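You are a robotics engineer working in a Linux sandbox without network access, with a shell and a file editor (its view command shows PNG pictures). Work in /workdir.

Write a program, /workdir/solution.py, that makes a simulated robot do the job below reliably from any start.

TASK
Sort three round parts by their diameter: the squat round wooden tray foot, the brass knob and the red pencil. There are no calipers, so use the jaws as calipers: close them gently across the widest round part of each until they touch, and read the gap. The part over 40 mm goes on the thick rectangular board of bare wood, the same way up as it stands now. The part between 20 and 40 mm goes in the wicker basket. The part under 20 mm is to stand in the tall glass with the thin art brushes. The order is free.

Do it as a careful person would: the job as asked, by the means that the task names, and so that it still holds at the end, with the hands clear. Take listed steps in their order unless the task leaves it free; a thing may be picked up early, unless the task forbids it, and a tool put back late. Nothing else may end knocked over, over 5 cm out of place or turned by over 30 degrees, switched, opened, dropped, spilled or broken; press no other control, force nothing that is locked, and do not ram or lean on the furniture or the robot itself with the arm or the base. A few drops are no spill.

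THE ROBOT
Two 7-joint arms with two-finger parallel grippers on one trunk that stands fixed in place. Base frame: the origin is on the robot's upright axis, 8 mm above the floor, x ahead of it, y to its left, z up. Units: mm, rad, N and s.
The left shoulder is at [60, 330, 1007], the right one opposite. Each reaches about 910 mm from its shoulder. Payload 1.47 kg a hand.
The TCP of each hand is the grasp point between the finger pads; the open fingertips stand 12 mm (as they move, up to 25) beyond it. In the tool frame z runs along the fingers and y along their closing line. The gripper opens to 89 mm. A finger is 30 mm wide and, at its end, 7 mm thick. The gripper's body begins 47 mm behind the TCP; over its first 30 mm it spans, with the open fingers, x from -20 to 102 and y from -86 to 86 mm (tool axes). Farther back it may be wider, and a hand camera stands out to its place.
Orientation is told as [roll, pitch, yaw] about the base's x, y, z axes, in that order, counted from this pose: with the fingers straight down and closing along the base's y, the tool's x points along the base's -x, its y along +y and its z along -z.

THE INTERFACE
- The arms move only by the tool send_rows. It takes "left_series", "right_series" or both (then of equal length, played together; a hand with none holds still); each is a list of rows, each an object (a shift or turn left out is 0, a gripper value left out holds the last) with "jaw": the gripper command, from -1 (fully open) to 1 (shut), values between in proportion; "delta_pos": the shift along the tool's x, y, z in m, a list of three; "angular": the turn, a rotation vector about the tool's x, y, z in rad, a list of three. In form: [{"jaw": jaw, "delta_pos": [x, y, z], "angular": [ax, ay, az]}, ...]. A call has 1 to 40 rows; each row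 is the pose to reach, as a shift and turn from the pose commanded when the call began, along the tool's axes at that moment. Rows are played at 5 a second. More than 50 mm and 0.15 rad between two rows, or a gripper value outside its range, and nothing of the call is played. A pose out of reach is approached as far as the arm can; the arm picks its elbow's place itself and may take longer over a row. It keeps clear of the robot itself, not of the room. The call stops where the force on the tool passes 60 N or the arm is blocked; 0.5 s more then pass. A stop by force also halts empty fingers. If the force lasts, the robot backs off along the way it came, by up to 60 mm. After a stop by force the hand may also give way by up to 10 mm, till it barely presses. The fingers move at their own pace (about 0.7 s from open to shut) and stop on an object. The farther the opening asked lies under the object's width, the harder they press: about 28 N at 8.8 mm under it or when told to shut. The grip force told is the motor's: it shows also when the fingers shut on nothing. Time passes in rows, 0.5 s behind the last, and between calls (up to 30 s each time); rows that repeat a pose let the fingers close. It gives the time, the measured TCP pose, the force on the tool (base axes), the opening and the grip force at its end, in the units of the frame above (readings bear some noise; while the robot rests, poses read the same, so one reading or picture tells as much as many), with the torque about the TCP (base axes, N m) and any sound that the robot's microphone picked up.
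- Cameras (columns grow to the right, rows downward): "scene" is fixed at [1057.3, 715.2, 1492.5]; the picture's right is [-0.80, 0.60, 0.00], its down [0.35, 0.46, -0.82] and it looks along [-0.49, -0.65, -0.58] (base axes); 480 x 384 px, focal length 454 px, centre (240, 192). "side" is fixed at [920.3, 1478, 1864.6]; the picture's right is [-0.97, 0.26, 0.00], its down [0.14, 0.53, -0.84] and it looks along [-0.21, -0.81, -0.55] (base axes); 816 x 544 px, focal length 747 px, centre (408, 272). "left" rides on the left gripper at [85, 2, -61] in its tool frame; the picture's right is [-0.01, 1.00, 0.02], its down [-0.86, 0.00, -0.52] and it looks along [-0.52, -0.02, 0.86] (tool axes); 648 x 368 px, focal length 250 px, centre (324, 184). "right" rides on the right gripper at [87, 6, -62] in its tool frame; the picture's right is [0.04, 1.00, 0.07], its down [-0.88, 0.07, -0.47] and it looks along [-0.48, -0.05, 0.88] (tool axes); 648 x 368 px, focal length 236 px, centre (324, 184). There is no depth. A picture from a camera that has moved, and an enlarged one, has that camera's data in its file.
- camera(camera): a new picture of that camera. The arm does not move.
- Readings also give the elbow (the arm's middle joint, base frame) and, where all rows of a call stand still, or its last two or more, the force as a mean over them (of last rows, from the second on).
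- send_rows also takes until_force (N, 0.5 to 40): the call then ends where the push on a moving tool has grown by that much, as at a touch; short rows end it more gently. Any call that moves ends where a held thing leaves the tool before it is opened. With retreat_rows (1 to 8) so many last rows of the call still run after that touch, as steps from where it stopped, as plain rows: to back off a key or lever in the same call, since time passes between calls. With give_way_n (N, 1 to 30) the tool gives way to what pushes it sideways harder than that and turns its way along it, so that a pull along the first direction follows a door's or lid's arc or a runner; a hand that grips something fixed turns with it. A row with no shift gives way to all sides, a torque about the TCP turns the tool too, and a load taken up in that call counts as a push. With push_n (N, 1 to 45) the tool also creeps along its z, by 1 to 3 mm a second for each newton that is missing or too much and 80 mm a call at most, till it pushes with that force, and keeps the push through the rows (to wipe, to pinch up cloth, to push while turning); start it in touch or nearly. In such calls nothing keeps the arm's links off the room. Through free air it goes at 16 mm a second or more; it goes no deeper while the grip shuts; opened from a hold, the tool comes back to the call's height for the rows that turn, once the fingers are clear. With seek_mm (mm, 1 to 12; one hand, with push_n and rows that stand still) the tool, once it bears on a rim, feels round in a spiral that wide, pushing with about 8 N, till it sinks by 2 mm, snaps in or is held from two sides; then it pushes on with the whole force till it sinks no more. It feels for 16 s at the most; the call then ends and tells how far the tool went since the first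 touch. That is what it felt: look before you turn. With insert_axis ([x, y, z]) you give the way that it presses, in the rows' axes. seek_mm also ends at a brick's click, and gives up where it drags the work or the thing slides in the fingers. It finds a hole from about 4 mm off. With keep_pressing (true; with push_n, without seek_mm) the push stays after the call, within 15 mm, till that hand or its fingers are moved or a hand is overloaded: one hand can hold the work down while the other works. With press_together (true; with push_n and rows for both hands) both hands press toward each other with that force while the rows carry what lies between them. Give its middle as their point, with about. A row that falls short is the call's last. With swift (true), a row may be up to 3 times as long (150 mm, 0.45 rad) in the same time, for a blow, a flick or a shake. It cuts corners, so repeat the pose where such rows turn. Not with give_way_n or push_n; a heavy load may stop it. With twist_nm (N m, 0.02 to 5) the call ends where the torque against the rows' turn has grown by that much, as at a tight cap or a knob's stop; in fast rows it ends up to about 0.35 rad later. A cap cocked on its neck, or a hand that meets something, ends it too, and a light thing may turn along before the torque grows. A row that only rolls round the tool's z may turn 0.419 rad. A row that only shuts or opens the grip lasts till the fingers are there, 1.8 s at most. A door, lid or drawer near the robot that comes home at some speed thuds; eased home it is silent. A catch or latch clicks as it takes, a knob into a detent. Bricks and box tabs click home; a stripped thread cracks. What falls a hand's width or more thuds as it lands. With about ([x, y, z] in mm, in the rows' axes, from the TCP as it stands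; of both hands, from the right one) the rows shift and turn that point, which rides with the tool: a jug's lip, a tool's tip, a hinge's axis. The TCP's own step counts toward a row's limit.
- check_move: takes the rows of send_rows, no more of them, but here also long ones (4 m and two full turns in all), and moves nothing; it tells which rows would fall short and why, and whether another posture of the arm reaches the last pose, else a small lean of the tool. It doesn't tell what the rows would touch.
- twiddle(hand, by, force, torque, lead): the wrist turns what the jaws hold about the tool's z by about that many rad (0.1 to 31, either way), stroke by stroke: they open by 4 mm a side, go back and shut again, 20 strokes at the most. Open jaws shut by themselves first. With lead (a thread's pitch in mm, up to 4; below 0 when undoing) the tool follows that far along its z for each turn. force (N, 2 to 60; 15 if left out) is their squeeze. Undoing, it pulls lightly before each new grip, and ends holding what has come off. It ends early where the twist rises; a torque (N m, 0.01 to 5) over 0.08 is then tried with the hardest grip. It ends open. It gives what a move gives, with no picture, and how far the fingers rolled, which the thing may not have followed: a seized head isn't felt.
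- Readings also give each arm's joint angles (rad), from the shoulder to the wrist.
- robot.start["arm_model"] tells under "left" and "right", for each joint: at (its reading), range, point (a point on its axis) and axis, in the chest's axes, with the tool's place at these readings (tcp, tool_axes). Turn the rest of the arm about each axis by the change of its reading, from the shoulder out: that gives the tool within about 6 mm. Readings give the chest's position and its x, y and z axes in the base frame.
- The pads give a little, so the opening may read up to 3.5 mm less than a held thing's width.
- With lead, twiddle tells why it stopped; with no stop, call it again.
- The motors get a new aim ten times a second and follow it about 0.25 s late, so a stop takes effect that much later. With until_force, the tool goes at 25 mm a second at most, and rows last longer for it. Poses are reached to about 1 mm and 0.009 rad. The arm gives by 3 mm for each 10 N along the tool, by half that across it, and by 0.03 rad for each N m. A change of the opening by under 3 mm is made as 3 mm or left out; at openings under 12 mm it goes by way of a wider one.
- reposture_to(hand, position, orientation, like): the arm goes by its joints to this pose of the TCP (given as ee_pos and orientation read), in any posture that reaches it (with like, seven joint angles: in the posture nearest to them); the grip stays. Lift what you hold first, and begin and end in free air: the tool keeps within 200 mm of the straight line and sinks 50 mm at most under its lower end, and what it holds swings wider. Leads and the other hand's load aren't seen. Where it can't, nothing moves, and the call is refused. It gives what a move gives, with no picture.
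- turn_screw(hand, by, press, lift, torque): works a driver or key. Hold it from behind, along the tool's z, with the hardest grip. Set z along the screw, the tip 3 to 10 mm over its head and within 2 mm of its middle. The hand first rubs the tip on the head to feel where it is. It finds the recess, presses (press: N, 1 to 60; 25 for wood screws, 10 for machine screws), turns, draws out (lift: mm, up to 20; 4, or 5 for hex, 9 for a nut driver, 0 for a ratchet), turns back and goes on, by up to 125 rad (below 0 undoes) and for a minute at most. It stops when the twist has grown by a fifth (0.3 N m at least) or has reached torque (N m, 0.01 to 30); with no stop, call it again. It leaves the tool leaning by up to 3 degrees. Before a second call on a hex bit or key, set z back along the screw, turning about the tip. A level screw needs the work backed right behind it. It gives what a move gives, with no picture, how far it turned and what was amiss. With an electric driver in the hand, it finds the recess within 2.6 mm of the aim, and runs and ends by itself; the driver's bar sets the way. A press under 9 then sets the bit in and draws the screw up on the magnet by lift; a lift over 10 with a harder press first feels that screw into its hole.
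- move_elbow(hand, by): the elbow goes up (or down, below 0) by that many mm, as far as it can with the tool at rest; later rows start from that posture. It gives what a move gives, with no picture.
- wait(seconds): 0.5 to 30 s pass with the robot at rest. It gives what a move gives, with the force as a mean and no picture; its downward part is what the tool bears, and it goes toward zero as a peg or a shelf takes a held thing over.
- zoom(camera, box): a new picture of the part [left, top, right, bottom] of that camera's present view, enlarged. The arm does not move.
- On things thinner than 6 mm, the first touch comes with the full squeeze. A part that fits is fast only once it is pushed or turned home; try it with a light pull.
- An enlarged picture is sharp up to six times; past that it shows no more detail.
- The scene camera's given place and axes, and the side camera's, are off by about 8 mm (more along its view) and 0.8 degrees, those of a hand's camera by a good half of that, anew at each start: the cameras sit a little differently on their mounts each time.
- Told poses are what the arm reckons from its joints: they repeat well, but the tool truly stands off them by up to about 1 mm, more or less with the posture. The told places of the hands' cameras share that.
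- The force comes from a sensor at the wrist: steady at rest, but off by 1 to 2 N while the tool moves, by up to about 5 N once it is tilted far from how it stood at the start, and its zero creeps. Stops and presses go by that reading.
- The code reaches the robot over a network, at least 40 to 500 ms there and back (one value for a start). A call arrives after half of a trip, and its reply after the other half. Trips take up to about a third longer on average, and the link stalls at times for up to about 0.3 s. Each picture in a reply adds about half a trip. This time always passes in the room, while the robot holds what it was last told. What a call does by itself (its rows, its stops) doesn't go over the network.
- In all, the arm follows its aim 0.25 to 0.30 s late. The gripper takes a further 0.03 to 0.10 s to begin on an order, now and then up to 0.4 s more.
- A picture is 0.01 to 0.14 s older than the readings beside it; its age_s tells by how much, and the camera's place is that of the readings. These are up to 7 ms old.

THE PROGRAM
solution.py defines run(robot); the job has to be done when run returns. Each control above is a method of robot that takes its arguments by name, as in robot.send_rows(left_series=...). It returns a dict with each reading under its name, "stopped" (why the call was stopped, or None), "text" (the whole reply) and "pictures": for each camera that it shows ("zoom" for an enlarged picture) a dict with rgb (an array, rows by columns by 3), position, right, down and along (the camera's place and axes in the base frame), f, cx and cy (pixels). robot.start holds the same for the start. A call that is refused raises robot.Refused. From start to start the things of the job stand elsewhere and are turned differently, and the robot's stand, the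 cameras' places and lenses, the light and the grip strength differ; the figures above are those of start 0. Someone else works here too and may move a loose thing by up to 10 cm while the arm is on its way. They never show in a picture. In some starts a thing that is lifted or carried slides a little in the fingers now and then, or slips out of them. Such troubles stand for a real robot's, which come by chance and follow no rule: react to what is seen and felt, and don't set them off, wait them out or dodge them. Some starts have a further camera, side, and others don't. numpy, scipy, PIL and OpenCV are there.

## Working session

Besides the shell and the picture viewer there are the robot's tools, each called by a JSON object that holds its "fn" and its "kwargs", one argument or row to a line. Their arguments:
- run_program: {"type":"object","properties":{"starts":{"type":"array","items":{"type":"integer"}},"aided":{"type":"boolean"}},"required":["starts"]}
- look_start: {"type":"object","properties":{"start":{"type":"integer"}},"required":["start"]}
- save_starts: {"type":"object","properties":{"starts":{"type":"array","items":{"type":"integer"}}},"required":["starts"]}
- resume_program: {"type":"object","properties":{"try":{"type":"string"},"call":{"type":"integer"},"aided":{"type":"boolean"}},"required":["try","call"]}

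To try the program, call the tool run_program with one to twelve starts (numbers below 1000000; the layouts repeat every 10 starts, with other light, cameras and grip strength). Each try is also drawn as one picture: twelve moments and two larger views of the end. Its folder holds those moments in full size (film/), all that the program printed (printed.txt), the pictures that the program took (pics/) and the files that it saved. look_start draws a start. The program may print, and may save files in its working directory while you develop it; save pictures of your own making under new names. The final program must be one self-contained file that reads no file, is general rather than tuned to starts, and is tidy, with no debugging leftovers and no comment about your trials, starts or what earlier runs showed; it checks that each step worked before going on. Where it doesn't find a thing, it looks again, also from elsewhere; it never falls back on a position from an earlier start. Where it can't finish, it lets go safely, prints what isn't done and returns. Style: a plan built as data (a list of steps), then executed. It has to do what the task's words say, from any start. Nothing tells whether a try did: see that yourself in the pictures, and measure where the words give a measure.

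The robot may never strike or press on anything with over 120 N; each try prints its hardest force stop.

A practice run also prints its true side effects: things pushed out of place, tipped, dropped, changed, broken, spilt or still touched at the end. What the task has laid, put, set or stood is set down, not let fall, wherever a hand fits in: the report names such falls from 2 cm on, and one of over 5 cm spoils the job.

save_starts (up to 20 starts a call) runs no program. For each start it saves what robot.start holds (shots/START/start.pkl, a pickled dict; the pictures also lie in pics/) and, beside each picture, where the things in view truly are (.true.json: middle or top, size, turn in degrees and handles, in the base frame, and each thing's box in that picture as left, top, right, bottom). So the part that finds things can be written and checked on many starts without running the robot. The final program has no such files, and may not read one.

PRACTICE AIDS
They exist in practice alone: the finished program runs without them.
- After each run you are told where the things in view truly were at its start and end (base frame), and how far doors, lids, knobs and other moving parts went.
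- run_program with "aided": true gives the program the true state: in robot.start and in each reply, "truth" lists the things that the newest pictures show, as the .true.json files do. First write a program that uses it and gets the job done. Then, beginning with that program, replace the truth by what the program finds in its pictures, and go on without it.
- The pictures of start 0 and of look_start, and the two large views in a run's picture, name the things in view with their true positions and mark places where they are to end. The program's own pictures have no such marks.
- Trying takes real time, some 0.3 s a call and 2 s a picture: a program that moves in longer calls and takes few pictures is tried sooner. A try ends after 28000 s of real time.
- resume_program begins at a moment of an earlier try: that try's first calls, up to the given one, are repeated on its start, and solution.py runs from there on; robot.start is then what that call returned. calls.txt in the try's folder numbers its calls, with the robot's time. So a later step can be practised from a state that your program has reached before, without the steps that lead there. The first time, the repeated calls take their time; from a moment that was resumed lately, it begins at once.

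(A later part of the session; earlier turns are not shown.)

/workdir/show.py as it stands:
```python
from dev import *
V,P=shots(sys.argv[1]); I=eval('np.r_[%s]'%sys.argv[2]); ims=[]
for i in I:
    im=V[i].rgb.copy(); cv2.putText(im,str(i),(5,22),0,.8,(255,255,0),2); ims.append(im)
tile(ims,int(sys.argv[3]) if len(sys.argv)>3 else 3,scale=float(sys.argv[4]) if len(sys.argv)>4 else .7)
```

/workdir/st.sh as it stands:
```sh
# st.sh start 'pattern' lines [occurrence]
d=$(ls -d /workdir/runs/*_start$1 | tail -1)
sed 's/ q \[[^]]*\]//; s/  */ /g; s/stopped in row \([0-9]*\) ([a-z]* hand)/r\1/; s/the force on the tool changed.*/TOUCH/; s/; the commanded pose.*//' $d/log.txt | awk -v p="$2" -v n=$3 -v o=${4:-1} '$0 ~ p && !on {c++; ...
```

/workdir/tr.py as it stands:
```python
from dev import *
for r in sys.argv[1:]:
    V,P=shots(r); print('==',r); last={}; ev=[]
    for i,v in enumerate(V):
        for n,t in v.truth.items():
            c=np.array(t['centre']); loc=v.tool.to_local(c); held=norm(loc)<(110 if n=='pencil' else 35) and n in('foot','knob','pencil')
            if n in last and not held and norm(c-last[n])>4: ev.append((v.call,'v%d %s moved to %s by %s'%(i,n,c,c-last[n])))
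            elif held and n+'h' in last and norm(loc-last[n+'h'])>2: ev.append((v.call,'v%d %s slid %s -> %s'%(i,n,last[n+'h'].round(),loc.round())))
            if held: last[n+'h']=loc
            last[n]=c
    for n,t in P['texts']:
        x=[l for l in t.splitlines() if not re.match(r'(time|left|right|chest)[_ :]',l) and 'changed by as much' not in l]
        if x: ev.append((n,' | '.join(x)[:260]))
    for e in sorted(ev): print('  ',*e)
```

```bash
cd /workdir && python t6.py foot,knob,pencil
```

```text
0 foot left board az 0 tilt 22 cost 0.61 tw 0.2 | drop 0.01 short 0 tw -0.1 hmax 82 total 0.74 risk 0.23 1.4s
0 knob right basket az 60 tilt 22 cost 0.14 tw 0.4 | drop 0.05 short 0 tw 0.2 hmax 180 total 0.60 risk 0.81 1.5s
0 pencil left glass az 94 tilt 43 cost 0.13 tw 2.0 | drop 0.74 short 16 tw 1.9 hmax 326 total 1.13 risk 0.53 0.6s
1 foot left board az -90 tilt 32 cost 0.40 tw -1.2 | drop 0.13 short 0 tw 0.0 hmax 83 total 0.68 risk 0.28 1.2s
1 knob right basket az 30 tilt 12 cost 0.03 tw -0.2 | drop 0.06 short 0 tw -0.1 hmax 230 total 0.47 risk 0.78 2.1s
1 pencil left glass az -85 tilt 50 cost 0.39 tw -1.6 | drop 1.07 short 11 tw 2.5 hmax 360 total 1.96 risk 0.99 0.6s
2 foot right board az 60 tilt 42 cost 0.66 tw 0.7 | drop 0.34 short 0 tw 0.9 hmax 83 total 1.14 risk 0.29 2.0s
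2 knob right basket az 60 tilt 22 cost 0.14 tw 0.4 | drop 0.02 short 0 tw 0.3 hmax 180 total 0.44 risk 0.56 1.5s
2 pencil left glass az -1 tilt 50 cost 0.06 tw 0.2 | drop 0.62 short 11 tw -1.6 hmax 430 total 1.38 risk 1.39 1.5s
3 foot left board az -15 tilt 32 cost 0.35 tw 0.2 | drop 0.41 short 0 tw 1.0 hmax 83 total 0.98 risk 0.43 1.7s
3 knob right basket az 30 tilt 12 cost 0.03 tw -0.0 | drop 0.11 short 0 tw -0.0 hmax 180 total 0.35 risk 0.42 1.0s
3 pencil left glass az -71 tilt 50 cost 0.31 tw -1.8 | drop 0.79 short 16 tw -1.6 hmax 430 total 1.72 risk 1.24 0.6s
4 foot left board az 0 tilt 12 cost 0.04 tw 0.6 | drop 0.05 short 0 tw 0.3 hmax 81 total 0.23 risk 0.29 1.5s
4 knob right basket az 45 tilt 22 cost 0.14 tw -0.0 | drop 0.05 short 0 tw 0.0 hmax 230 total 0.60 risk 0.82 2.1s
4 pencil left glass az -14 tilt 43 cost 0.01 tw -0.4 | drop 0.92 short 16 tw 2.0 hmax 360 total 1.33 risk 0.80 0.5s
5 foot left board az -30 tilt 22 cost 0.14 tw 0.0 | drop 0.01 short 0 tw 0.1 hmax 82 total 0.29 risk 0.28 0.7s
5 knob right basket az 45 tilt 22 cost 0.14 tw -0.0 | drop 0.03 short 0 tw -0.0 hmax 180 total 0.48 risk 0.63 2.3s
5 pencil right glass az 26 tilt 43 cost 0.01 tw -0.5 | drop 0.79 short 16 tw 1.3 hmax 338 total 1.20 risk 0.80 1.0s
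6 foot left board az -15 tilt 32 cost 0.34 tw 0.0 | drop 0.11 short 0 tw -0.1 hmax 83 total 0.58 risk 0.26 1.1s
6 knob left bench az -105 tilt 22 cost 0.22 tw -1.6 | drop 0.19 short 0 tw -0.0 hmax 140 total 0.57 risk 0.30 4.2s
6 pencil left glass az 12 tilt 50 cost 0.21 tw 0.2 | drop 0.91 short 16 tw 1.7 hmax 360 total 1.80 risk 1.36 0.5s
7 foot left board az -15 tilt 12 cost 0.03 tw 0.1 | drop 0.02 short 0 tw -0.0 hmax 81 total 0.16 risk 0.22 1.0s
7 knob right basket az 90 tilt 12 cost 0.04 tw 0.8 | drop 0.02 short 0 tw 0.6 hmax 290 total 0.60 risk 1.07 2.1s
7 pencil right glass az 82 tilt 35 cost 1.40 tw 0.8 | drop 1.04 short 16 tw -1.7 hmax 341 total 2.91 risk 0.94 0.9s
8 foot left board az -60 tilt 22 cost 0.15 tw -0.7 | drop 0.02 short 0 tw -0.6 hmax 82 total 0.30 risk 0.25 0.6s
8 knob right basket az 45 tilt 12 cost 0.05 tw -0.0 | drop 0.03 short 0 tw 0.1 hmax 180 total 0.47 risk 0.78 2.1s
8 pencil right glass az -11 tilt 50 cost 0.36 tw -1.3 | drop 0.51 short 11 tw -1.6 hmax 365 total 1.43 risk 1.10 0.7s
9 foot left board az -15 tilt 42 cost 0.79 tw 0.2 | drop 0.09 short 0 tw -0.0 hmax 83 total 0.98 risk 0.20 0.6s
9 knob right basket az 45 tilt 22 cost 0.25 tw 0.1 | drop 0.00 short 0 tw 0.1 hmax 230 total 0.89 risk 1.28 1.5s
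9 pencil left glass az 0 tilt 43 cost 0.01 tw 0.1 | drop 0.91 short 16 tw 2.3 hmax 360 total 1.27 risk 0.71 0.5s
```

{"fn": "run_program", "kwargs": {
  "starts": [30,31,32,33,34,35,36,37,38,39],
  "aided": true
}}

```text
start 30: the program ran to its end; ended at 329 s after 162 calls; force stops 0; side effects: none; picture: runs/009_start30/film.png
truly, at the start (base frame, mm): wooden tray foot middle [629.0, 223.0, 795.0], turned -133.0 degrees; sample board middle [802.0, 234.0, 791.0], turned -86.0 degrees; spare drawer knob middle [560.0, 122.0, 796.0], turned -33.0 degrees; wicker basket middle [708.0, -203.0, 830.0], turned -176.0 degrees; pencil middle [547.0, 388.0, 786.0], turned 94.0 degrees; tall glass middle [669.0, 144.0, 853.0], turned -107.0 degrees
truly, at the end (base frame, mm): wooden tray foot middle [800.0, 235.0, 813.0], turned -144.0 degrees; sample board middle [802.0, 234.0, 791.0], turned -86.0 degrees; spare drawer knob middle [707.0, -204.0, 804.0], turned -62.0 degrees; wicker basket middle [708.0, -203.0, 830.0], turned -176.0 degrees; pencil middle [671.0, 150.0, 873.0], turned -153.0 degrees; tall glass middle [669.0, 144.0, 853.0], turned -107.0 degrees
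All three parts are sorted.

start 31: the program ran to its end; ended at 519 s after 251 calls; force stops 0; side effects: none; picture: runs/009_start31/film.png
truly, at the start (base frame, mm): wooden tray foot middle [552.0, 27.0, 810.0], turned -101.0 degrees; sample board middle [799.0, 21.0, 806.0], turned -96.0 degrees; spare drawer knob middle [577.0, 86.0, 811.0], turned -139.0 degrees; wicker basket middle [611.0, -417.0, 846.0], turned -88.0 degrees; pencil middle [706.0, 141.0, 801.0], turned -85.0 degrees; tall glass middle [602.0, -166.0, 876.0], turned 145.0 degrees; art brush middle [581.0, -159.0, 930.0], turned 163.0 degrees; art brush middle [580.0, -171.0, 930.0], turned -165.0 degrees; art brush middle [591.0, -186.0, 930.0], turned -116.0 degrees; art brush middle [604.0, -186.0, 928.0], turned -121.0 degrees
truly, at the end (base frame, mm): wooden tray foot middle [800.0, 21.0, 828.0], turned -16.0 degrees; sample board middle [799.0, 21.0, 806.0], turned -96.0 degrees; spare drawer knob middle [614.0, -419.0, 818.0], turned 176.0 degrees; wicker basket middle [611.0, -417.0, 846.0], turned -88.0 degrees; pencil middle [612.0, -171.0, 898.0], turned 87.0 degrees; tall glass middle [602.0, -166.0, 876.0], turned 145.0 degrees; art brush middle [591.0, -186.0, 930.0], turned -116.0 degrees
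'carry': there is no clear way to set the pencil down
'carry': there is no clear way to set the pencil down
All three parts are sorted.

start 32: the program ran to its end; ended at 318 s after 160 calls; force stops 0; side effects: none; picture: runs/009_start32/film.png
truly, at the start (base frame, mm): wooden tray foot middle [516.0, -83.0, 804.0], turned -105.0 degrees; sample board middle [762.0, 69.0, 800.0], turned -94.0 degrees; spare drawer knob middle [523.0, 74.0, 805.0], turned -40.0 degrees; wicker basket middle [580.0, -378.0, 838.0], turned -82.0 degrees; pencil middle [725.0, 226.0, 795.0], turned -1.0 degrees; tall glass middle [642.0, 107.0, 871.0], turned -68.0 degrees; art brush middle [651.0, 126.0, 924.0], turned 26.0 degrees; art brush middle [656.0, 90.0, 926.0], turned -50.0 degrees; art brush middle [662.0, 119.0, 926.0], turned 30.0 degrees; art brush middle [664.0, 100.0, 926.0], turned -18.0 degrees
truly, at the end (base frame, mm): wooden tray foot middle [762.0, 70.0, 822.0], turned -78.0 degrees; sample board middle [762.0, 69.0, 800.0], turned -94.0 degrees; spare drawer knob middle [582.0, -379.0, 812.0], turned -55.0 degrees; wicker basket middle [580.0, -378.0, 838.0], turned -82.0 degrees; pencil middle [639.0, 113.0, 893.0], turned -109.0 degrees; tall glass middle [642.0, 107.0, 871.0], turned -68.0 degrees
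All three parts are sorted.

start 33: the program ran to its end; ended at 318 s after 159 calls; force stops 0; side effects: none; picture: runs/009_start33/film.png
truly, at the start (base frame, mm): wooden tray foot middle [558.0, 94.0, 797.0], turned 29.0 degrees; sample board middle [780.0, 102.0, 793.0], turned -89.0 degrees; spare drawer knob middle [642.0, 29.0, 798.0], turned -165.0 degrees; wicker basket middle [677.0, -346.0, 827.0], turned 87.0 degrees; pencil middle [539.0, 326.0, 788.0], turned 109.0 degrees; tall glass middle [659.0, 145.0, 860.0], turned -43.0 degrees; art brush middle [659.0, 165.0, 910.0], turned 51.0 degrees; art brush middle [672.0, 163.0, 912.0], turned 55.0 degrees; art brush middle [681.0, 148.0, 912.0], turned 8.0 degrees; art brush middle [678.0, 136.0, 912.0], turned -24.0 degrees
truly, at the end (base frame, mm): wooden tray foot middle [780.0, 101.0, 815.0], turned 75.0 degrees; sample board middle [780.0, 102.0, 793.0], turned -89.0 degrees; spare drawer knob middle [678.0, -346.0, 805.0], turned 165.0 degrees; wicker basket middle [677.0, -346.0, 827.0], turned 87.0 degrees; pencil middle [649.0, 154.0, 882.0], turned 67.0 degrees; tall glass middle [659.0, 145.0, 860.0], turned -43.0 degrees
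All three parts are sorted.

start 34: the program ran to its end; ended at 673 s after 328 calls; force stops 0; side effects: none; picture: runs/009_start34/film.png
truly, at the start (base frame, mm): wooden tray foot middle [543.0, 33.0, 809.0], turned 151.0 degrees; sample board middle [768.0, 221.0, 805.0], turned -84.0 degrees; spare drawer knob middle [570.0, 199.0, 809.0], turned 160.0 degrees; wicker basket middle [695.0, -365.0, 842.0], turned -48.0 degrees; pencil middle [566.0, 325.0, 800.0], turned -14.0 degrees; tall glass middle [652.0, -47.0, 871.0], turned -180.0 degrees; art brush middle [632.0, -54.0, 923.0], turned -161.0 degrees; art brush middle [638.0, -64.0, 923.0], turned -130.0 degrees; art brush middle [655.0, -69.0, 923.0], turned -83.0 degrees; art brush middle [666.0, -62.0, 921.0], turned -86.0 degrees
truly, at the end (base frame, mm): wooden tray foot middle [769.0, 221.0, 827.0], turned -168.0 degrees; sample board middle [768.0, 221.0, 805.0], turned -84.0 degrees; spare drawer knob middle [695.0, -366.0, 816.0], turned 115.0 degrees; wicker basket middle [695.0, -365.0, 842.0], turned -48.0 degrees; pencil middle [542.0, 170.0, 799.0], turned 0.0 degrees; tall glass middle [652.0, -47.0, 871.0], turned -180.0 degrees
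'gauge': the jaws met nothing
'lift': stopped in row 5 (left hand): the held thing left the tool
'carry': stopped in row 10 (left hand): the held thing left the tool
'straddle': nothing was felt under the pencil
'straddle': nothing was felt under the pencil
'straddle': nothing was felt under the pencil
'straddle': nothing was felt under the pencil
Not done: sorting the pencil.

start 35: the program ran to its end; ended at 399 s after 186 calls; force stops 0; side effects: none; picture: runs/009_start35/film.png
truly, at the start (base frame, mm): wooden tray foot middle [526.0, 41.0, 802.0], turned 6.0 degrees; sample board middle [774.0, 79.0, 798.0], turned -91.0 degrees; spare drawer knob middle [531.0, 141.0, 802.0], turned -166.0 degrees; wicker basket middle [660.0, -320.0, 833.0], turned -91.0 degrees; pencil middle [606.0, 303.0, 793.0], turned 26.0 degrees; tall glass middle [555.0, -105.0, 864.0], turned 174.0 degrees; art brush middle [534.0, -109.0, 915.0], turned -168.0 degrees; art brush middle [539.0, -120.0, 915.0], turned -136.0 degrees; art brush middle [556.0, -127.0, 915.0], turned -88.0 degrees; art brush middle [567.0, -121.0, 913.0], turned -91.0 degrees
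truly, at the end (base frame, mm): wooden tray foot middle [771.0, 79.0, 821.0], turned 20.0 degrees; sample board middle [774.0, 79.0, 798.0], turned -91.0 degrees; spare drawer knob middle [660.0, -320.0, 809.0], turned 148.0 degrees; wicker basket middle [660.0, -320.0, 833.0], turned -91.0 degrees; pencil middle [563.0, -104.0, 885.0], turned 123.0 degrees; tall glass middle [555.0, -105.0, 864.0], turned 174.0 degrees
'lift': stopped in row 5 (right hand): the held thing left the tool
All three parts are sorted.

start 36: the program ran to its end; ended at 390 s after 195 calls; force stops 0; side effects: none; picture: runs/009_start36/film.png
truly, at the start (base frame, mm): wooden tray foot middle [595.0, 184.0, 800.0], turned 168.0 degrees; sample board middle [828.0, 89.0, 796.0], turned -96.0 degrees; spare drawer knob middle [676.0, 88.0, 800.0], turned 67.0 degrees; wicker basket middle [642.0, -465.0, 836.0], turned 2.0 degrees; pencil middle [758.0, 355.0, 791.0], turned -168.0 degrees; tall glass middle [577.0, 56.0, 865.0], turned -96.0 degrees; art brush middle [581.0, 34.0, 918.0], turned -78.0 degrees; art brush middle [592.0, 39.0, 918.0], turned -46.0 degrees; art brush middle [600.0, 56.0, 918.0], turned 2.0 degrees; art brush middle [593.0, 68.0, 916.0], turned -2.0 degrees
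truly, at the end (base frame, mm): wooden tray foot middle [826.0, 90.0, 818.0], turned 162.0 degrees; sample board middle [828.0, 89.0, 796.0], turned -96.0 degrees; spare drawer knob middle [643.0, -466.0, 808.0], turned 98.0 degrees; wicker basket middle [642.0, -465.0, 836.0], turned 2.0 degrees; pencil middle [573.0, 37.0, 890.0], turned -62.0 degrees; tall glass middle [577.0, 56.0, 865.0], turned -96.0 degrees
All three parts are sorted.

start 37: the program ran to its end; ended at 514 s after 240 calls; force stops 0; side effects: none; picture: runs/009_start37/film.png
truly, at the start (base frame, mm): wooden tray foot middle [615.0, 125.0, 793.0], turned -170.0 degrees; sample board middle [761.0, 177.0, 789.0], turned -89.0 degrees; spare drawer knob middle [524.0, 196.0, 795.0], turned -98.0 degrees; wicker basket middle [672.0, -302.0, 823.0], turned -174.0 degrees; pencil middle [659.0, 300.0, 784.0], turned 82.0 degrees; tall glass middle [651.0, -8.0, 857.0], turned 74.0 degrees; art brush middle [629.0, -4.0, 909.0], turned 171.0 degrees; art brush middle [633.0, -17.0, 907.0], turned 168.0 degrees; art brush middle [639.0, 11.0, 909.0], turned 124.0 degrees; art brush middle [651.0, 14.0, 909.0], turned 93.0 degrees
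truly, at the end (base frame, mm): wooden tray foot middle [758.0, 177.0, 811.0], turned -152.0 degrees; sample board middle [761.0, 177.0, 789.0], turned -89.0 degrees; spare drawer knob middle [673.0, -303.0, 801.0], turned -143.0 degrees; wicker basket middle [672.0, -302.0, 823.0], turned -174.0 degrees; pencil middle [649.0, -18.0, 878.0], turned 12.0 degrees; tall glass middle [651.0, -8.0, 857.0], turned 74.0 degrees
'gauge': the jaws met nothing
All three parts are sorted.

start 38: the program ran to its end; ended at 409 s after 208 calls; force stops 0; side effects: none; picture: runs/009_start38/film.png
truly, at the start (base frame, mm): wooden tray foot middle [656.0, 49.0, 796.0], turned 103.0 degrees; sample board middle [795.0, 235.0, 792.0], turned 83.0 degrees; spare drawer knob middle [569.0, 182.0, 796.0], turned -57.0 degrees; wicker basket middle [727.0, -367.0, 827.0], turned 91.0 degrees; pencil middle [615.0, 253.0, 787.0], turned -11.0 degrees; tall glass middle [579.0, -40.0, 863.0], turned 70.0 degrees; art brush middle [560.0, -48.0, 917.0], turned 164.0 degrees; art brush middle [556.0, -35.0, 918.0], turned 168.0 degrees; art brush middle [567.0, -20.0, 918.0], turned 121.0 degrees; art brush middle [580.0, -17.0, 919.0], turned 89.0 degrees
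truly, at the end (base frame, mm): wooden tray foot middle [790.0, 234.0, 814.0], turned 127.0 degrees; sample board middle [795.0, 235.0, 792.0], turned 83.0 degrees; spare drawer knob middle [728.0, -365.0, 803.0], turned -101.0 degrees; wicker basket middle [727.0, -367.0, 827.0], turned 91.0 degrees; pencil middle [578.0, -46.0, 885.0], turned 30.0 degrees; tall glass middle [579.0, -40.0, 863.0], turned 70.0 degrees
'gauge': the jaws met nothing
All three parts are sorted.

start 39: the program ran to its end; ended at 315 s after 154 calls; force stops 0; side effects: none; picture: runs/009_start39/film.png
truly, at the start (base frame, mm): wooden tray foot middle [736.0, 50.0, 798.0], turned -84.0 degrees; sample board middle [838.0, 36.0, 794.0], turned -97.0 degrees; spare drawer knob middle [669.0, 143.0, 799.0], turned -151.0 degrees; wicker basket middle [634.0, -461.0, 830.0], turned -21.0 degrees; pencil middle [688.0, 265.0, 789.0], turned 0.0 degrees; tall glass middle [692.0, -97.0, 865.0], turned -161.0 degrees; art brush middle [674.0, -110.0, 920.0], turned -143.0 degrees; art brush middle [684.0, -118.0, 920.0], turned -111.0 degrees; art brush middle [703.0, -118.0, 920.0], turned -64.0 degrees; art brush middle [711.0, -107.0, 918.0], turned -67.0 degrees
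truly, at the end (base frame, mm): wooden tray foot middle [839.0, 35.0, 816.0], turned -104.0 degrees; sample board middle [838.0, 36.0, 794.0], turned -97.0 degrees; spare drawer knob middle [635.0, -460.0, 806.0], turned 134.0 degrees; wicker basket middle [634.0, -461.0, 830.0], turned -21.0 degrees; pencil middle [701.0, -92.0, 887.0], turned 144.0 degrees; tall glass middle [692.0, -97.0, 865.0], turned -161.0 degrees
All three parts are sorted.
```

```bash
cd /workdir && grep -v "view \|^    [0-9]* \(send\|repo\)" runs/009_start31/log.txt | cut -c1-330 | sed -n 40,140p | grep -v "^  \(board\|basket\|foot\|knob\)"; echo ======; bash st.sh 34 'STEP approach pencil' 12 2;  grep "^  pencil\|cpu" runs/009_start34/log.txt
```

```text
again basket score 0.87 [-5.   3.2  0. ] r 157.6 161.9 L 0 0
STEP set_down knob
STEP withdraw knob
STEP survey knob
  cpu 11 z 797 
  glass [ 601.6 -164.9  797. ] r32.8 h157.2 L0 y0 s0.49 
  pencil [705.9 144.4 797. ] r4.0 h8.0 L183 y-86 s0.54
STEP report knob
The knob is now at the basket.
STEP approach pencil
  cpu 0 left glass cost 1.83 tilt 50
STEP straddle pencil
again pencil score 0.63 [-0.4 -3.1  0. ] r 4.0 4.0 L 183 186
again pencil score 0.63 [0.1 1.  0. ] r 4.0 4.0 L 183 186
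STEP gauge pencil
The pencil gauges 7.9 mm, so it goes to the glass.
STEP lift pencil
STEP carry pencil
    134 check left hand would fall short: row 25, 26, 27, 28 (row 25: joint 1, 7 at its end (1 is at the shoulder); short by 3.0 mm and 0.332 rad; another posture of the arm reaches the last pose)
    135 check left hand would fall short: row 26, 27, 28 (row 26: joint 1 at its end (1 is at the shoulder); short by 6.0 mm and 1.484 rad; another posture of the arm reaches the last pose)
    136 check left hand would fall short: row 25, 26, 27, 28 (row 25: joint 1, 7 at its end (1 is at the shoulder); short by 3.0 mm and 0.332 rad; another posture of the arm reaches the last pose)
    137 check left hand would fall short: row 26, 27, 28 (row 26: joint 1 at its end (1 is at the shoulder); short by 6.0 mm and 1.484 rad; another posture of the arm reaches the last pose)
    138 check left hand would fall short: row 25, 26 (row 25: joint 1 at its end (1 is at the shoulder); short by 18.0 mm and 0.14 rad; another posture of the arm reaches the last pose)
    139 check left hand would fall short: row 26, 27, 28 (row 26: joint 1 at its end (1 is at the shoulder); short by 6.0 mm and 1.484 rad; another posture of the arm reaches the last pose)
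    140 check left hand would fall short: row 25, 26, 27, 28 (row 25: joint 1, 7 at its end (1 is at the shoulder); short by 3.0 mm and 0.332 rad; another posture of the arm reaches the last pose)
    141 check left hand would fall short: row 25, 26 (row 25: joint 1 at its end (1 is at the shoulder); short by 18.0 mm and 0.14 rad; another posture of the arm reaches the last pose)
    142 check left hand would fall short: row 25, 26 (row 25: joint 1 at its end (1 is at the shoulder); short by 18.0 mm and 0.14 rad; another posture of the arm reaches the last pose)
    143 check left hand would fall short: row 26 (row 26: joint 7 at its end (1 is at the shoulder); short by 1.0 mm and 0.087 rad; another posture of the arm reaches the last pose)
    144 check left hand would fall short: row 26 (row 26: joint 7 at its end (1 is at the shoulder); short by 1.0 mm and 0.087 rad; another posture of the arm reaches the last pose)
    145 check left hand would fall short: row 26 (row 26: joint 7 at its end (1 is at the shoulder); short by 1.0 mm and 0.087 rad; another posture of the arm reaches the last pose)
Trouble at step 'carry': there is no clear way to set the pencil down
STEP put_aside pencil
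STEP set_down pencil
STEP withdraw pencil
STEP survey pencil
  cpu 11 z 797 
  glass [ 601.6 -165.1  797. ] r32.9 h157.1 L0 y0 s0.49 
  pencil [700.8 242.9 797. ] r4.0 h8.0 L183 y-90 s0.54
STEP report pencil
The pencil is now at the bench.
STEP approach pencil
  cpu 1 left glass cost 1.46 tilt 50
STEP straddle pencil
again pencil score 0.62 [-0.5 -3.1  0. ] r 4.0 4.0 L 183 186
again pencil score 0.63 [-0.2  0.4  0. ] r 4.0 4.0 L 183 185
STEP gauge pencil
STEP lift pencil
STEP carry pencil
    179 check left hand would fall short: row 26, 27, 28, 29 (row 26: joint 1, 7 at its end (1 is at the shoulder); short by 3.0 mm and 0.349 rad; another posture of the arm reaches the last pose)
    180 check left hand would fall short: row 27, 28, 29 (row 27: joint 1 at its end (1 is at the shoulder); short by 10.0 mm and 2.059 rad; another posture of the arm reaches the last pose)
    181 check left hand would fall short: row 26, 27, 28, 29 (row 26: joint 1, 7 at its end (1 is at the shoulder); short by 3.0 mm and 0.349 rad; another posture of the arm reaches the last pose)
    182 check left hand would fall short: row 27, 28, 29 (row 27: joint 1 at its end (1 is at the shoulder); short by 10.0 mm and 2.059 rad; another posture of the arm reaches the last pose)
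    183 check left hand would fall short: row 26, 27, 28 (row 26: joint 1 at its end (1 is at the shoulder); short by 20.0 mm and 0.122 rad; another posture of the arm reaches the last pose)
    184 check left hand would fall short: row 27, 28, 29 (row 27: joint 1 at its end (1 is at the shoulder); short by 10.0 mm and 2.059 rad; another posture of the arm reaches the last pose)
    185 check left hand would fall short: row 26, 27, 28, 29 (row 26: joint 1, 7 at its end (1 is at the shoulder); short by 3.0 mm and 0.349 rad; another posture of the arm reaches the last pose)
    186 check left hand would fall short: row 26, 27, 28 (row 26: joint 1 at its end (1 is at the shoulder); short by 20.0 mm and 0.122 rad; another posture of the arm reaches the last pose)
    187 check left hand would fall short: row 26, 27, 28 (row 26: joint 1 at its end (1 is at the shoulder); short by 20.0 mm and 0.122 rad; another posture of the arm reaches the last pose)
    188 check left hand would fall short: row 26, 27 (row 26: joint 7 at its end (1 is at the shoulder); short by 1.0 mm and 0.314 rad; another posture of the arm reaches the last pose)
    189 check left hand would fall short: row 26, 27 (row 26: joint 7 at its end (1 is at the shoulder); short by 1.0 mm and 0.314 rad; another posture of the arm reaches the last pose)
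    190 check left hand would fall short: row 26, 27 (row 26: joint 7 at its end (1 is at the shoulder); short by 1.0 mm and 0.314 rad; another posture of the arm reaches the last pose)
Trouble at step 'carry': there is no clear way to set the pencil down
STEP put_aside pencil
STEP set_down pencil
STEP withdraw pencil
STEP survey pencil
  cpu 11 z 797 
  glass [ 601.6 -164.8  797. ] r32.9 h157.2 L0 y0 s0.50 
  pencil [681.  361.9 797. ] r4.0 h8.0 L185 y-0 s0.58
STEP report pencil
The pencil is now at the bench.
STEP approach pencil
  cpu 0 left glass cost 1.30 tilt 43
STEP straddle pencil
again pencil score 0.69 [-0.5 -0.9  0. ] r 4.0 4.0 L 185 187
again pencil score 0.48 [-9.2 -0.4  0. ] r 4.0 4.0 L 185 163
STEP gauge pencil
STEP lift pencil
STEP carry pencil
STEP set_down pencil
STEP withdraw pencil
STEP survey pencil
  cpu 11 z 797 
  glass [ 601.5 -164.9  797. ] r32.8 h157.4 L0 y0 s0.46 
STEP report pencil
The pencil is not to be seen.
======
STEP approach pencil
 203 send l 2 t396 [ 440.6 520.5 1200.8] F [ 0.3 -0.9 -0.5] w 26.0 g 0.0 
 204 send l 14 t400 [492.4 344.2 904.1] F [ 0.4 -1. 0. ] w 26.0 g 0.0 
 cpu 0 left glass cost 1.21 tilt 50
STEP straddle pencil
 view 54 left
again pencil score 0.48 [0.5 0.7 0. ] r 4.0 4.0 L 173 178
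 206 send l 18 t404 [492.4 345.2 831.4] F [ 0.5 -1. 0.3] w 26.0 g 0.1 
 207 send l 27 t408 [492.1 345.5 824.7] F [ 0.7 -0.8 0.7] w 26.0 g 0.0 r14: TOUCH
 view 55 left
again pencil score 0.53 [ 0.6 -0.5 0. ] r 4.0 4.0 L 173 181
STEP gauge pencil
  cpu 19 z 796 
  pencil [567.2 324.9 796. ] r4.0 h8.0 L176 y-15 s0.44
  cpu 1 left board cost 0.23 tilt 12
  cpu 13 z 796 
  pencil [567.6 324.8 796. ] r4.0 h8.0 L174 y-15 s0.45
  cpu 2 right basket cost 0.55 tilt 22
  cpu 11 z 796 
  pencil [567.  324.8 796. ] r4.0 h8.0 L176 y-15 s0.46
  cpu 1 left glass cost 1.08 tilt 50
  cpu 11 z 796 
  pencil [566.1 325.2 796. ] r4.0 h8.0 L174 y-15 s0.45
  cpu 1 left board cost 0.99 tilt -24
  cpu 11 z 796 
  pencil [566.2 325.1 796. ] r4.0 h8.0 L173 y-15 s0.45
  cpu 0 left glass cost 1.21 tilt 50
  cpu 11 z 796 
  pencil [542.1 169.5 796. ] r4.0 h8.0 L176 y-1 s0.57
  cpu 1 left glass cost 0.96 tilt 50
  cpu 11 z 796 
  pencil [542.5 169.4 796. ] r4.0 h8.0 L176 y-1 s0.56
  cpu 1 left glass cost 0.96 tilt 50
  cpu 10 z 796 
  pencil [543.  169.5 796. ] r4.0 h8.0 L176 y-1 s0.58
  cpu 1 left glass cost 0.96 tilt 50
  cpu 11 z 796 
  pencil [542.9 169.5 796. ] r4.0 h8.0 L177 y-1 s0.55
  cpu 1 left glass cost 0.93 tilt 43
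  cpu 10 z 796 
  pencil [542.4 169.4 796. ] r4.0 h8.0 L176 y-1 s0.56
```

```bash
cd /workdir && python tr.py s30 s31 s32 s33 s34 s35 s36 s37 s38 s39 | cut -c1-200; grep -h again runs/009_*/log.txt | grep -v "board\|basket" | awk '{printf "%s\n",$0}' | sed 's/again //; s/  */ /g' | paste - - | cut -c1-200 | sort | head -60
```

```text
== s30
   50 v14 foot moved to [800. 235. 813.] by [  0.  -1. -34.]
   82 stopped in row 3 (right hand): the held thing left the tool; the commanded pose is now the measured one
   83 stopped in row 2 (right hand): the held thing left the tool; the commanded pose is now the measured one
   101 v26 knob moved to [ 707. -204.  804.] by [   1.    0. -131.]
   139 v37 pencil moved to [ 659.  140. 1035.] by [ 113. -248.  215.]
   151 v40 pencil moved to [671. 150. 873.] by [  12.   10. -162.]
== s31
   54 v14 foot moved to [800.  21. 828.] by [  0.  -2. -34.]
   106 v26 knob moved to [ 614. -419.  818.] by [   0.   -1. -132.]
   157 v37 pencil moved to [701. 239. 801.] by [ -5.  98. -34.]
   202 v48 pencil moved to [680. 360. 801.] by [-21. 121. -35.]
   220 v57 pencil slid [35. -1. 78.] -> [40.  1. 71.]
   227 v59 pencil moved to [ 606. -156. 1079.] by [ -74. -516.  243.]
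   240 v62 pencil moved to [ 612. -171.  898.] by [   6.  -15. -181.]
== s32
   50 v14 foot moved to [762.  70. 822.] by [  0.   1. -35.]
   102 v26 knob moved to [ 582. -379.  812.] by [   0.    0. -131.]
   136 v37 pencil moved to [ 634.   98. 1074.] by [ -91. -128.  243.]
   149 v40 pencil moved to [639. 113. 893.] by [   5.   15. -181.]
== s33
   51 v14 foot moved to [780. 101. 815.] by [  0.  -1. -37.]
   99 v26 knob moved to [ 678. -346.  805.] by [   2.    1. -130.]
   135 v37 pencil moved to [ 648.  141. 1051.] by [ 109. -185.  228.]
   148 v40 pencil moved to [649. 154. 882.] by [   1.   13. -169.]
== s34
   25 v11 foot moved to [587. -27. 809.] by [ 44. -60.   0.]
   104 v24 knob moved to [ 695. -366.  816.] by [  -1.    1. -129.]
   131 stopped in row 5 (left hand): the held thing left the tool; the commanded pose is now the measured one
   190 v46 foot moved to [769. 221. 827.] by [  0.   1. -34.]
   214 stopped in row 10 (left hand): the held thing left the tool; the commanded pose is now the measured one
   221 v57 pencil moved to [542. 170. 799.] by [ -23. -156.  -35.]
== s35
   49 v14 foot moved to [771.  79. 821.] by [  0.  -2. -36.]
   100 v26 knob moved to [ 660. -320.  809.] by [  -1.    0. -130.]
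   128 stopped in row 5 (right hand): the held thing left the tool; the commanded pose is now the measured one
   162 v47 pencil moved to [ 558.  -97. 1054.] by [ -46. -398.  226.]
   175 v50 pencil moved to [ 563. -104.  885.] by [   5.   -7. -169.]
== s36
   52 v14 foot moved to [826.  90. 818.] by [  1.   1. -36.]
   99 v25 knob moved to [ 620. -201.  800.] by [ -56. -288.  -35.]
   132 v36 pencil moved to [ 566.   51. 1063.] by [-192. -304.  237.]
   145 v39 pencil moved to [573.  37. 890.] by [   7.  -14. -173.]
   166 v48 knob slid [-6. -0. 17.] -> [-4.  1. 16.]
   184 v51 knob moved to [ 643. -466.  808.] by [   1.    0. -129.]
== s37
   24 v11 foot moved to [527. 129. 793.] by [-88.   4.   0.]
   101 v24 knob moved to [ 673. -303.  801.] by [   2.    1. -132.]
   120 v33 pencil slid [-65.   0.  82.] -> [-12.  -1.  23.]
   142 v35 pencil moved to [642. 361. 784.] by [-17.  61. -35.]
   191 v47 foot moved to [758. 177. 811.] by [ -1.   1. -33.]
   209 v56 pencil slid [-12.  -1.  23.] -> [38. -1. 70.]
   216 v58 pencil moved to [ 663.  -13. 1048.] by [  21. -374.  229.]
   229 v61 pencil moved to [649. -18. 878.] by [ -14.   -5. -170.]
== s38
   23 v11 foot moved to [566.  76. 796.] by [-90.  27.   0.]
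   88 v22 pencil slid [ 77. -16.  43.] -> [ 70. -16.  77.]
   103 v24 knob moved to [ 728. -365.  803.] by [   0.    1. -128.]
   121 v33 pencil slid [ 70. -16.  77.] -> [35.  1. 79.]
   135 v35 pencil moved to [ 589.  -43. 1064.] by [ -26. -297.  242.]
   148 v38 pencil moved to [578. -46. 885.] by [ -11.   -3. -179.]
   197 v50 foot moved to [790. 234. 814.] by [  0.   0. -31.]
== s39
   52 v14 foot moved to [839.  35. 816.] by [  0.  -1. -36.]
   83 v24 knob slid [-8. -2. 15.] -> [-8. -0. 15.]
   98 v26 knob moved to [ 635. -460.  806.] by [   1.    1. -133.]
   130 v37 pencil moved to [ 694.  -85. 1068.] by [   7. -350.  243.]
   143 v40 pencil moved to [701. -92. 887.] by [   7.   -7. -181.]
foot score 0.44 [ 1.3 -1. 0. ] r 21.0 22.7 L 0 0	foot score 0.47 [2.4 0. 0. ] r 21.0 22.2 L 0 0
foot score 0.48 [ 1.1 -0.3 0. ] r 22.5 23.2 L 0 0	foot score 0.10 [3.2 0.4 0. ] r 22.5 23.1 L 0 0
foot score 0.53 [ 3.6 -1.8 0. ] r 21.0 22.6 L 0 0	foot score 0.09 [5.4 2.2 0. ] r 21.0 20.5 L 0 0
foot score 0.56 [ 0.9 -0.8 0. ] r 22.5 22.2 L 0 0	foot score 0.47 [2.1 0.5 0. ] r 22.5 22.6 L 0 0
foot score 0.57 [ 2. -2.2 0. ] r 21.0 22.8 L 0 0	foot score 0.33 [-0.9 1.5 0. ] r 21.0 22.5 L 0 0
foot score 0.58 [ 0.5 -0.7 0. ] r 22.5 22.7 L 0 0	foot score 0.62 [-0.1 -0.1 0. ] r 22.5 22.9 L 0 0
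foot score 0.62 [ 3.9 -1.5 0. ] r 21.0 22.7 L 0 0	foot score 0.07 [-1.2 -2.5 0. ] r 21.0 21.0 L 0 0
foot score 0.63 [ 3.3 -1.5 0. ] r 21.0 22.8 L 0 0	foot score 0.67 [ 0.2 -0.3 0. ] r 21.0 23.1 L 0 0
foot score 0.67 [ 0.9 -0.6 0. ] r 22.5 22.9 L 0 0	foot score 0.62 [-0. -0.1 0. ] r 22.5 23.2 L 0 0
foot score 0.67 [0.5 0.4 0. ] r 22.5 23.5 L 0 0	foot score 0.64 [0. 0.2 0. ] r 22.5 23.7 L 0 0
foot score 0.68 [0.4 0. 0. ] r 22.5 22.6 L 0 0	foot score 0.54 [-0.9 0. 0. ] r 22.5 23.8 L 0 0
foot score 0.71 [ 0.3 -1.3 0. ] r 21.0 22.9 L 0 0	foot score 0.61 [-0.6 -0.2 0. ] r 21.0 23.0 L 0 0
foot score 0.73 [-0.7 0.4 0. ] r 22.5 22.9 L 0 0	foot score 0.66 [-0.5 -0.3 0. ] r 22.5 23.3 L 0 0
knob score 0.60 [-1.5 1.7 0. ] r 16.5 14.9 L 0 0	knob score 0.32 [-2.6 -1. 0. ] r 16.5 17.9 L 0 0
knob score 0.63 [0.7 1.8 0. ] r 15.2 14.8 L 0 0	knob score 0.35 [-1. 1. 0.] r 15.2 15.9 L 0 0
knob score 0.64 [-0.1 -0.2 0. ] r 16.1 14.8 L 0 0	knob score 0.62 [-0. 0.3 0. ] r 16.1 15.1 L 0 0
knob score 0.64 [-0.3 0.1 0. ] r 16.0 14.7 L 0 0	knob score 0.67 [-0.1 0.6 0. ] r 16.0 15.0 L 0 0
knob score 0.67 [-0.1 -1.5 0. ] r 17.7 16.6 L 0 0	knob score 0.42 [-2.1 -2.4 0. ] r 17.7 18.2 L 0 0
knob score 0.67 [-1.1 -0.1 0. ] r 16.5 15.5 L 0 0	knob score 0.72 [-0.1 -0.3 0. ] r 16.5 15.4 L 0 0
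knob score 0.70 [ 0.3 -0.5 0. ] r 15.8 14.5 L 0 0	knob score 0.62 [-0.6 -0.7 0. ] r 15.8 14.8 L 0 0
knob score 0.71 [ 0.6 -2.9 0. ] r 13.8 14.3 L 0 0	knob score 0.60 [0.2 0.8 0. ] r 13.8 14.1 L 0 0
knob score 0.71 [0.1 1.1 0. ] r 16.6 16.3 L 0 0	knob score 0.63 [ 0. -0.9 0. ] r 16.6 15.7 L 0 0
knob score 0.74 [-1.3 2.2 0. ] r 16.0 14.8 L 0 0	knob score 0.33 [ 0.2 -2. 0. ] r 16.0 15.6 L 0 0
knob score 0.74 [0.2 0.4 0. ] r 15.5 14.6 L 0 0	knob score 0.29 [-3. 1.9 0. ] r 15.5 18.0 L 0 0
pencil score 0.48 [0.5 0.6 0. ] r 4.0 4.0 L 176 178	pencil score 0.54 [ 1.2 -0.4 0. ] r 4.0 4.0 L 176 181
pencil score 0.48 [0.5 0.7 0. ] r 4.0 4.0 L 173 178	pencil score 0.53 [ 0.6 -0.5 0. ] r 4.0 4.0 L 173 181
pencil score 0.52 [1.5 4.7 0. ] r 4.0 4.0 L 186 186	pencil score 0.41 [-0.3 0.4 0. ] r 4.0 4.0 L 186 183
pencil score 0.58 [-1.6 -0.6 0. ] r 4.0 4.0 L 186 190	pencil score 0.53 [ 5. -0.1 0. ] r 4.0 4.0 L 186 173
pencil score 0.58 [0.1 0.8 0. ] r 4.0 4.0 L 181 182	pencil score 0.55 [-1.3 -0.3 0. ] r 4.0 4.0 L 181 191
pencil score 0.60 [ 0.5 -2.2 0. ] r 4.0 4.0 L 173 178	pencil score 0.58 [ 0.1 -1.3 0. ] r 4.0 4.0 L 173 179
pencil score 0.60 [-1.9 0.5 0. ] r 4.0 4.0 L 186 186	pencil score 0.42 [0.9 0.7 0. ] r 4.0 4.0 L 186 191
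pencil score 0.62 [-0.5 -3.1 0. ] r 4.0 4.0 L 183 186	pencil score 0.63 [-0.2 0.4 0. ] r 4.0 4.0 L 183 185
pencil score 0.63 [-0.4 -3.1 0. ] r 4.0 4.0 L 183 186	pencil score 0.63 [0.1 1. 0. ] r 4.0 4.0 L 183 186
pencil score 0.63 [-2.8 -1. 0. ] r 4.0 4.0 L 173 178	pencil score 0.66 [0.7 1. 0. ] r 4.0 4.0 L 173 181
pencil score 0.65 [-0.4 0.8 0. ] r 4.0 4.0 L 173 173	pencil score 0.61 [-0.1 0. 0. ] r 4.0 4.0 L 173 174
pencil score 0.66 [-0.6 1. 0. ] r 4.0 4.0 L 173 174	pencil score 0.60 [-0.1 -0.1 0. ] r 4.0 4.0 L 173 174
pencil score 0.69 [-0.5 -0.9 0. ] r 4.0 4.0 L 185 187	pencil score 0.48 [-9.2 -0.4 0. ] r 4.0 4.0 L 185 163
pencil score 0.74 [-0.7 -1.9 0. ] r 4.0 4.0 L 163 167	pencil score 0.75 [-0. -0.4 0. ] r 4.0 4.0 L 163 168
pencil score 0.76 [-0.2 -1.7 0. ] r 4.0 4.0 L 173 178	pencil score 0.68 [ 2.2 16.8 0. ] r 4.0 4.0 L 173 141
pencil score 0.78 [-1.1 0. 0. ] r 4.0 4.0 L 176 176	pencil score 0.81 [-0.6 -0. 0. ] r 4.0 4.0 L 177 176
pencil score 0.79 [-0.1 0.2 0. ] r 4.0 4.0 L 176 176	pencil score 0.79 [-0.6 0.3 0. ] r 4.0 4.0 L 176 176
```

```bash
cd /workdir && bash st.sh 34 'STEP approach pencil' 14 3; bash st.sh 34 'STEP lift pencil' 12 1; bash st.sh 34 'STEP lift pencil' 12 2;  bash st.sh 35 'STEP lift pencil' 12 1; bash st.sh 30 'STEP lift knob' 12 1; bash st.sh 37 'STEP approach pencil' 40 1; grep -h "tilt" runs/009_*/log.txt | sort -k4 | cut -c1-60 | paste - - ; python show.py s34 '55,56,65,66' 2 1
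```

```text
STEP approach pencil
 234 send l 2 t452 [ 441.3 520.6 1200.2] F [ 0.3 -0.6 -0.8] w 26.0 g 0.1 
 235 send l 18 t456 [465.3 170.2 904.9] F [ 0.3 -0.8 -0.3] w 26.0 g 0.0 
 cpu 1 left glass cost 0.96 tilt 50
STEP straddle pencil
 view 65 left
again pencil score 0.79 [-0.1 0.2 0. ] r 4.0 4.0 L 176 176
 237 send l 18 t461 [463.8 170.5 831.6] F [ 0.3 -0.7 -0.4] w 26.0 g 0.1 
 238 send l 27 t467 [463.6 170.4 815.2] F [ 0.1 -0.6 -0.2] w 26.0 g 0.1 
Trouble at step 'straddle': nothing was felt under the pencil
STEP put_aside pencil
STEP withdraw pencil
 239 send l 24 t472 [ 465.2 171. 1125. ] F [ 0.4 -0.5 -0.6] w 26.0 g 0.1 
 240 send l 12 t476 [ 439.2 520.3 1198.8] F [ 0.1 -0.4 -0.6] w 26.0 g 0.0 
STEP lift pencil
 130 send l 3 t260 [491.7 345.2 824.8] F [ 0.5 -0.8 0.7] w 7.6 g 24.7 
 131 send l 5 t262 [491.9 345.6 859.3] F [ 0.5 -0.7 0.8] w 0.0 g 20.5 r5: the held thing left the tool
Trouble at step 'lift': r5: the held thing left the tool
STEP put_aside pencil
STEP withdraw pencil
 132 send l 21 t266 [ 491.8 345.5 1119.7] F [ 0.5 -0.9 0.4] w 0.0 g 20.8 
 133 send l 8 t269 [ 440.1 520.2 1199.9] F [ 0.2 -0.8 0.2] w 0.0 g 20.3 
 134 send l 2 t271 [ 440.2 520.3 1199.8] F [ 0.2 -0.6 -0.2] w 88.8 g 0.2 
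STEP survey pencil
 135 repo l 0 t273 [ 439.6 301.2 1200.2] F [ 0.1 -0.5 -0.3] w 88.8 g 0.1 
 136 repo r 0 t275 [ 440.5 -301.1 1201.2] F [ 0.1 0.3 -0.3] w 88.8 g 0.0 
STEP lift pencil
 209 send l 3 t409 [492.1 345.4 824.7] F [ 0.5 -0.9 0.4] w 7.6 g 24.6 
 210 send l 5 t411 [491.9 345.7 859.3] F [ 0.7 -0.8 -0.1] w 7.6 g 24.5 
 view 56 left
STEP carry pencil
 214 send l 29 t415 [510.4 186.2 936.2] F [ 0.8 -1. 1. ] w 0.0 g 20.8 r10: the held thing left the tool
Trouble at step 'carry': r10: the held thing left the tool
STEP put_aside pencil
STEP withdraw pencil
 215 send l 15 t418 [ 510.8 186.2 1120.7] F [ 0.6 -1.1 0.9] w 0.0 g 20.1 
 216 send l 12 t422 [ 439. 520.2 1200.3] F [ 0.1 -0.6 -0.6] w 0.0 g 20.6 
 217 send l 2 t423 [ 439.1 519.9 1200.2] F [ 0. -1. -0.6] w 88.8 g 0.1 
STEP lift pencil
 127 send r 3 t267 [537.5 270. 817.1] F [ 0.1 0.4 -0.2] w 7.7 g 27.9 
 128 send r 5 t269 [537.6 269.9 851.5] F [-0.3 0. 0.1] w 0.0 g 23.1 r5: the held thing left the tool
Trouble at step 'lift': r5: the held thing left the tool
STEP put_aside pencil
STEP withdraw pencil
 129 send r 21 t274 [ 537. 269.5 1111.7] F [0. 0.2 0.1] w 0.0 g 23.4 
 130 send r 25 t280 [ 440.8 -519.3 1199.7] F [ 0.1 0. -0.4] w 0.0 g 22.9 
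 131 send r 2 t282 [ 440.5 -519.8 1199.8] F [ 0. -0.1 -0.1] w 88.8 g 0.0 
STEP survey pencil
 132 repo l 0 t284 [ 440.3 300.5 1200. ] F [-0.3 -0.3 -0.4] w 88.8 g 0.1 
 133 repo r 0 t286 [ 439.6 -300.8 1200. ] F [-0.1 0. 0.1] w 88.8 g 0.1 
STEP lift knob
 84 send r 3 t174 [560.9 125.2 812.6] F [-1.4 0.5 0.3] w 27.5 g 28.3 
 85 send r 5 t175 [561.1 125.6 847.4] F [-1.4 0.5 -0.3] w 27.5 g 27.8 
 view 24 right
STEP carry knob
 90 send r 21 t182 [ 708.6 -203.1 951.3] F [-0.9 0.5 -0.1] w 27.5 g 28.0 
 view 25 right
again basket score 0.86 [0.9 0.7 0. ] r 135.8 135.3 L 0 0
STEP set_down knob
 92 send r 33 t190 [ 709.9 -201.5 839.3] F [-1.3 0.8 0.3] w 27.5 g 28.5 
 93 send r 35 t196 [ 709.7 -202.5 820.2] F [-1. 0.6 0.8] w 27.5 g 28.6 r29: TOUCH
 94 send r 2 t198 [ 709.8 -202.5 820.3] F [-1.1 0.8 0.6] w 37.3 g 0.0 
STEP approach pencil
 115 send l 2 t250 [ 440.3 519.8 1198.4] F [-0.5 -0.1 -0.7] w 25.9 g 0.1 
 116 send l 20 t255 [658.8 296.9 889. ] F [-2.9 -1.6 -0.2] w 25.9 g 0.1 
 cpu 3 left bench cost 0.42 tilt 40
STEP straddle pencil
 view 32 left
again pencil score 0.76 [-0.2 -1.7 0. ] r 4.0 4.0 L 173 178
 118 send l 17 t259 [659.6 294.1 818.1] F [-2.8 -1.9 -0.1] w 25.9 g 0.1 
 119 send l 28 t263 [659.6 294.1 809.8] F [-2.8 -1.5 0.5] w 25.9 g 0.1 r16: TOUCH
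 view 33 left
again pencil score 0.68 [ 2.2 16.8 0. ] r 4.0 4.0 L 173 141
STEP gauge pencil
 121 send l 3 t265 [659.7 293.9 809.9] F [-2.8 -1.8 0.1] w 12.0 g 0.1 
 122 send l 3 t267 [659.5 293.8 809.9] F [-3. -1.8 -0.3] w 10.8 g 0.1 
 123 send l 3 t268 [659.5 293.8 809.9] F [-2.8 -1.7 -0.3] w 10.0 g 0.1 
 124 send l 3 t270 [659.5 293.8 809.9] F [-3. -1.9 -0.3] w 10.0 g 0.1 
 125 send l 3 t271 [659.5 293.8 809.9] F [-2.9 -1.7 -0.2] w 8.4 g 0.1 
 126 send l 3 t273 [659.5 293.8 809.9] F [-2.9 -1.8 -0.3] w 7.6 g 2.0 
The pencil gauges 7.6 mm, so it goes to the glass.
STEP lift pencil
 127 send l 3 t274 [659.5 293.8 809.8] F [-2.9 -1.8 -0.4] w 7.6 g 28.1 
 128 send l 5 t276 [658.8 294. 844.5] F [-3. -1.4 -0.3] w 7.6 g 27.9 
 view 34 left
STEP carry pencil
 131 check left hand would fall short: row 20, 21, 22, 23, 24, 25, 26 (row 20: joint 7 at its end (1 is at the shoulder); short by 3.0 mm and 1.239 rad; another posture of the arm reaches th
 132 send l 7 t280 [637.5 357.8 845.4] F [-2.4 -1.2 -0.6] w 7.6 g 27.9 
STEP set_down pencil
 133 send l 6 t282 [637.5 357.2 828.6] F [-2.5 -0.8 -1.2] w 7.6 g 27.6 
 134 send l 35 t288 [637.5 357.2 809.8] F [-2.2 -1.1 -0.5] w 7.6 g 27.7 r26: TOUCH
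 135 send l 2 t289 [637.5 357.2 809.8] F [-2.2 -1.3 -0.7] w 17.2 g 0.1 
STEP withdraw pencil
 136 send l 23 t294 [ 638. 357.8 1094.8] F [-2.3 -1.2 -1.2] w 17.2 g 0.1 
 137 send l 10 t297 [ 439.5 518.8 1200.4] F [-1. 0.5 -0.6] w 17.2 g 0.1 
 138 send l 2 t299 [ 439.8 518.6 1200.3] F [-1. 0.3 -0.5] w 88.3 g 0.0 
STEP survey pencil
 139 repo l 0 t301 [ 440.4 300.7 1200.7] F [-0.5 0.2 -0.7] w 88.3 g 0.0 
 140 repo r 0 t303 [ 439.6 -299.6 1199.4] F [-0.4 -0.9 -0.7] w 88.8 g 0.0 
 141 send l 6 t306 [ 429.4 212.9 1153.1] F [-0.8 0.3 -1.4] w 88.3 g 0.1 
 141 send r 6 t306 [ 432.8 -190.3 1156.5] F [-1. -2.1 -0.7] w 88.8 g 0.0 
 view 35 left
  cpu 1 right basket cost 0.21 tilt 12	  cpu 1 right basket cost 0.24 tilt 12
  cpu 2 right basket cost 0.34 tilt 12	  cpu 1 right basket cost 0.38 tilt 12
  cpu 2 right basket cost 0.41 tilt 12	  cpu 2 right basket cost 0.44 tilt 12
  cpu 2 right basket cost 0.55 tilt 22	  cpu 2 right basket cost 0.55 tilt 22
  cpu 2 right basket cost 0.65 tilt 12	  cpu 2 right basket cost 1.00 tilt 22
  cpu 3 left bench cost 0.42 tilt 40	  cpu 6 left bench cost 0.53 tilt 22
  cpu 1 left board cost 0.16 tilt 12	  cpu 1 left board cost 0.16 tilt 12
  cpu 1 left board cost 0.23 tilt 12	  cpu 1 left board cost 0.28 tilt 22
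  cpu 1 left board cost 0.28 tilt 22	  cpu 1 left board cost 0.29 tilt 22
  cpu 1 left board cost 0.47 tilt 22	  cpu 1 left board cost 0.54 tilt 32
  cpu 1 left board cost 0.67 tilt 32	  cpu 2 left board cost 0.97 tilt 32
  cpu 1 left board cost 0.98 tilt 42	  cpu 1 left board cost 0.99 tilt -24
  cpu 2 right board cost 1.14 tilt 42	  cpu 1 left glass cost 0.93 tilt 43
  cpu 1 right glass cost 0.94 tilt 50	  cpu 1 right glass cost 0.94 tilt 50
  cpu 1 left glass cost 0.96 tilt 50	  cpu 1 left glass cost 0.96 tilt 50
  cpu 1 left glass cost 0.96 tilt 50	  cpu 0 left glass cost 1.03 tilt 43
  cpu 1 left glass cost 1.08 tilt 50	  cpu 1 left glass cost 1.12 tilt 43
  cpu 1 right glass cost 1.18 tilt 50	  cpu 0 left glass cost 1.21 tilt 50
  cpu 1 left glass cost 1.22 tilt 50	  cpu 0 left glass cost 1.30 tilt 43
  cpu 1 right glass cost 1.43 tilt 43	  cpu 1 left glass cost 1.46 tilt 50
  cpu 0 left glass cost 1.60 tilt 43	  cpu 1 left glass cost 1.67 tilt 50
  cpu 0 left glass cost 1.83 tilt 50	
```

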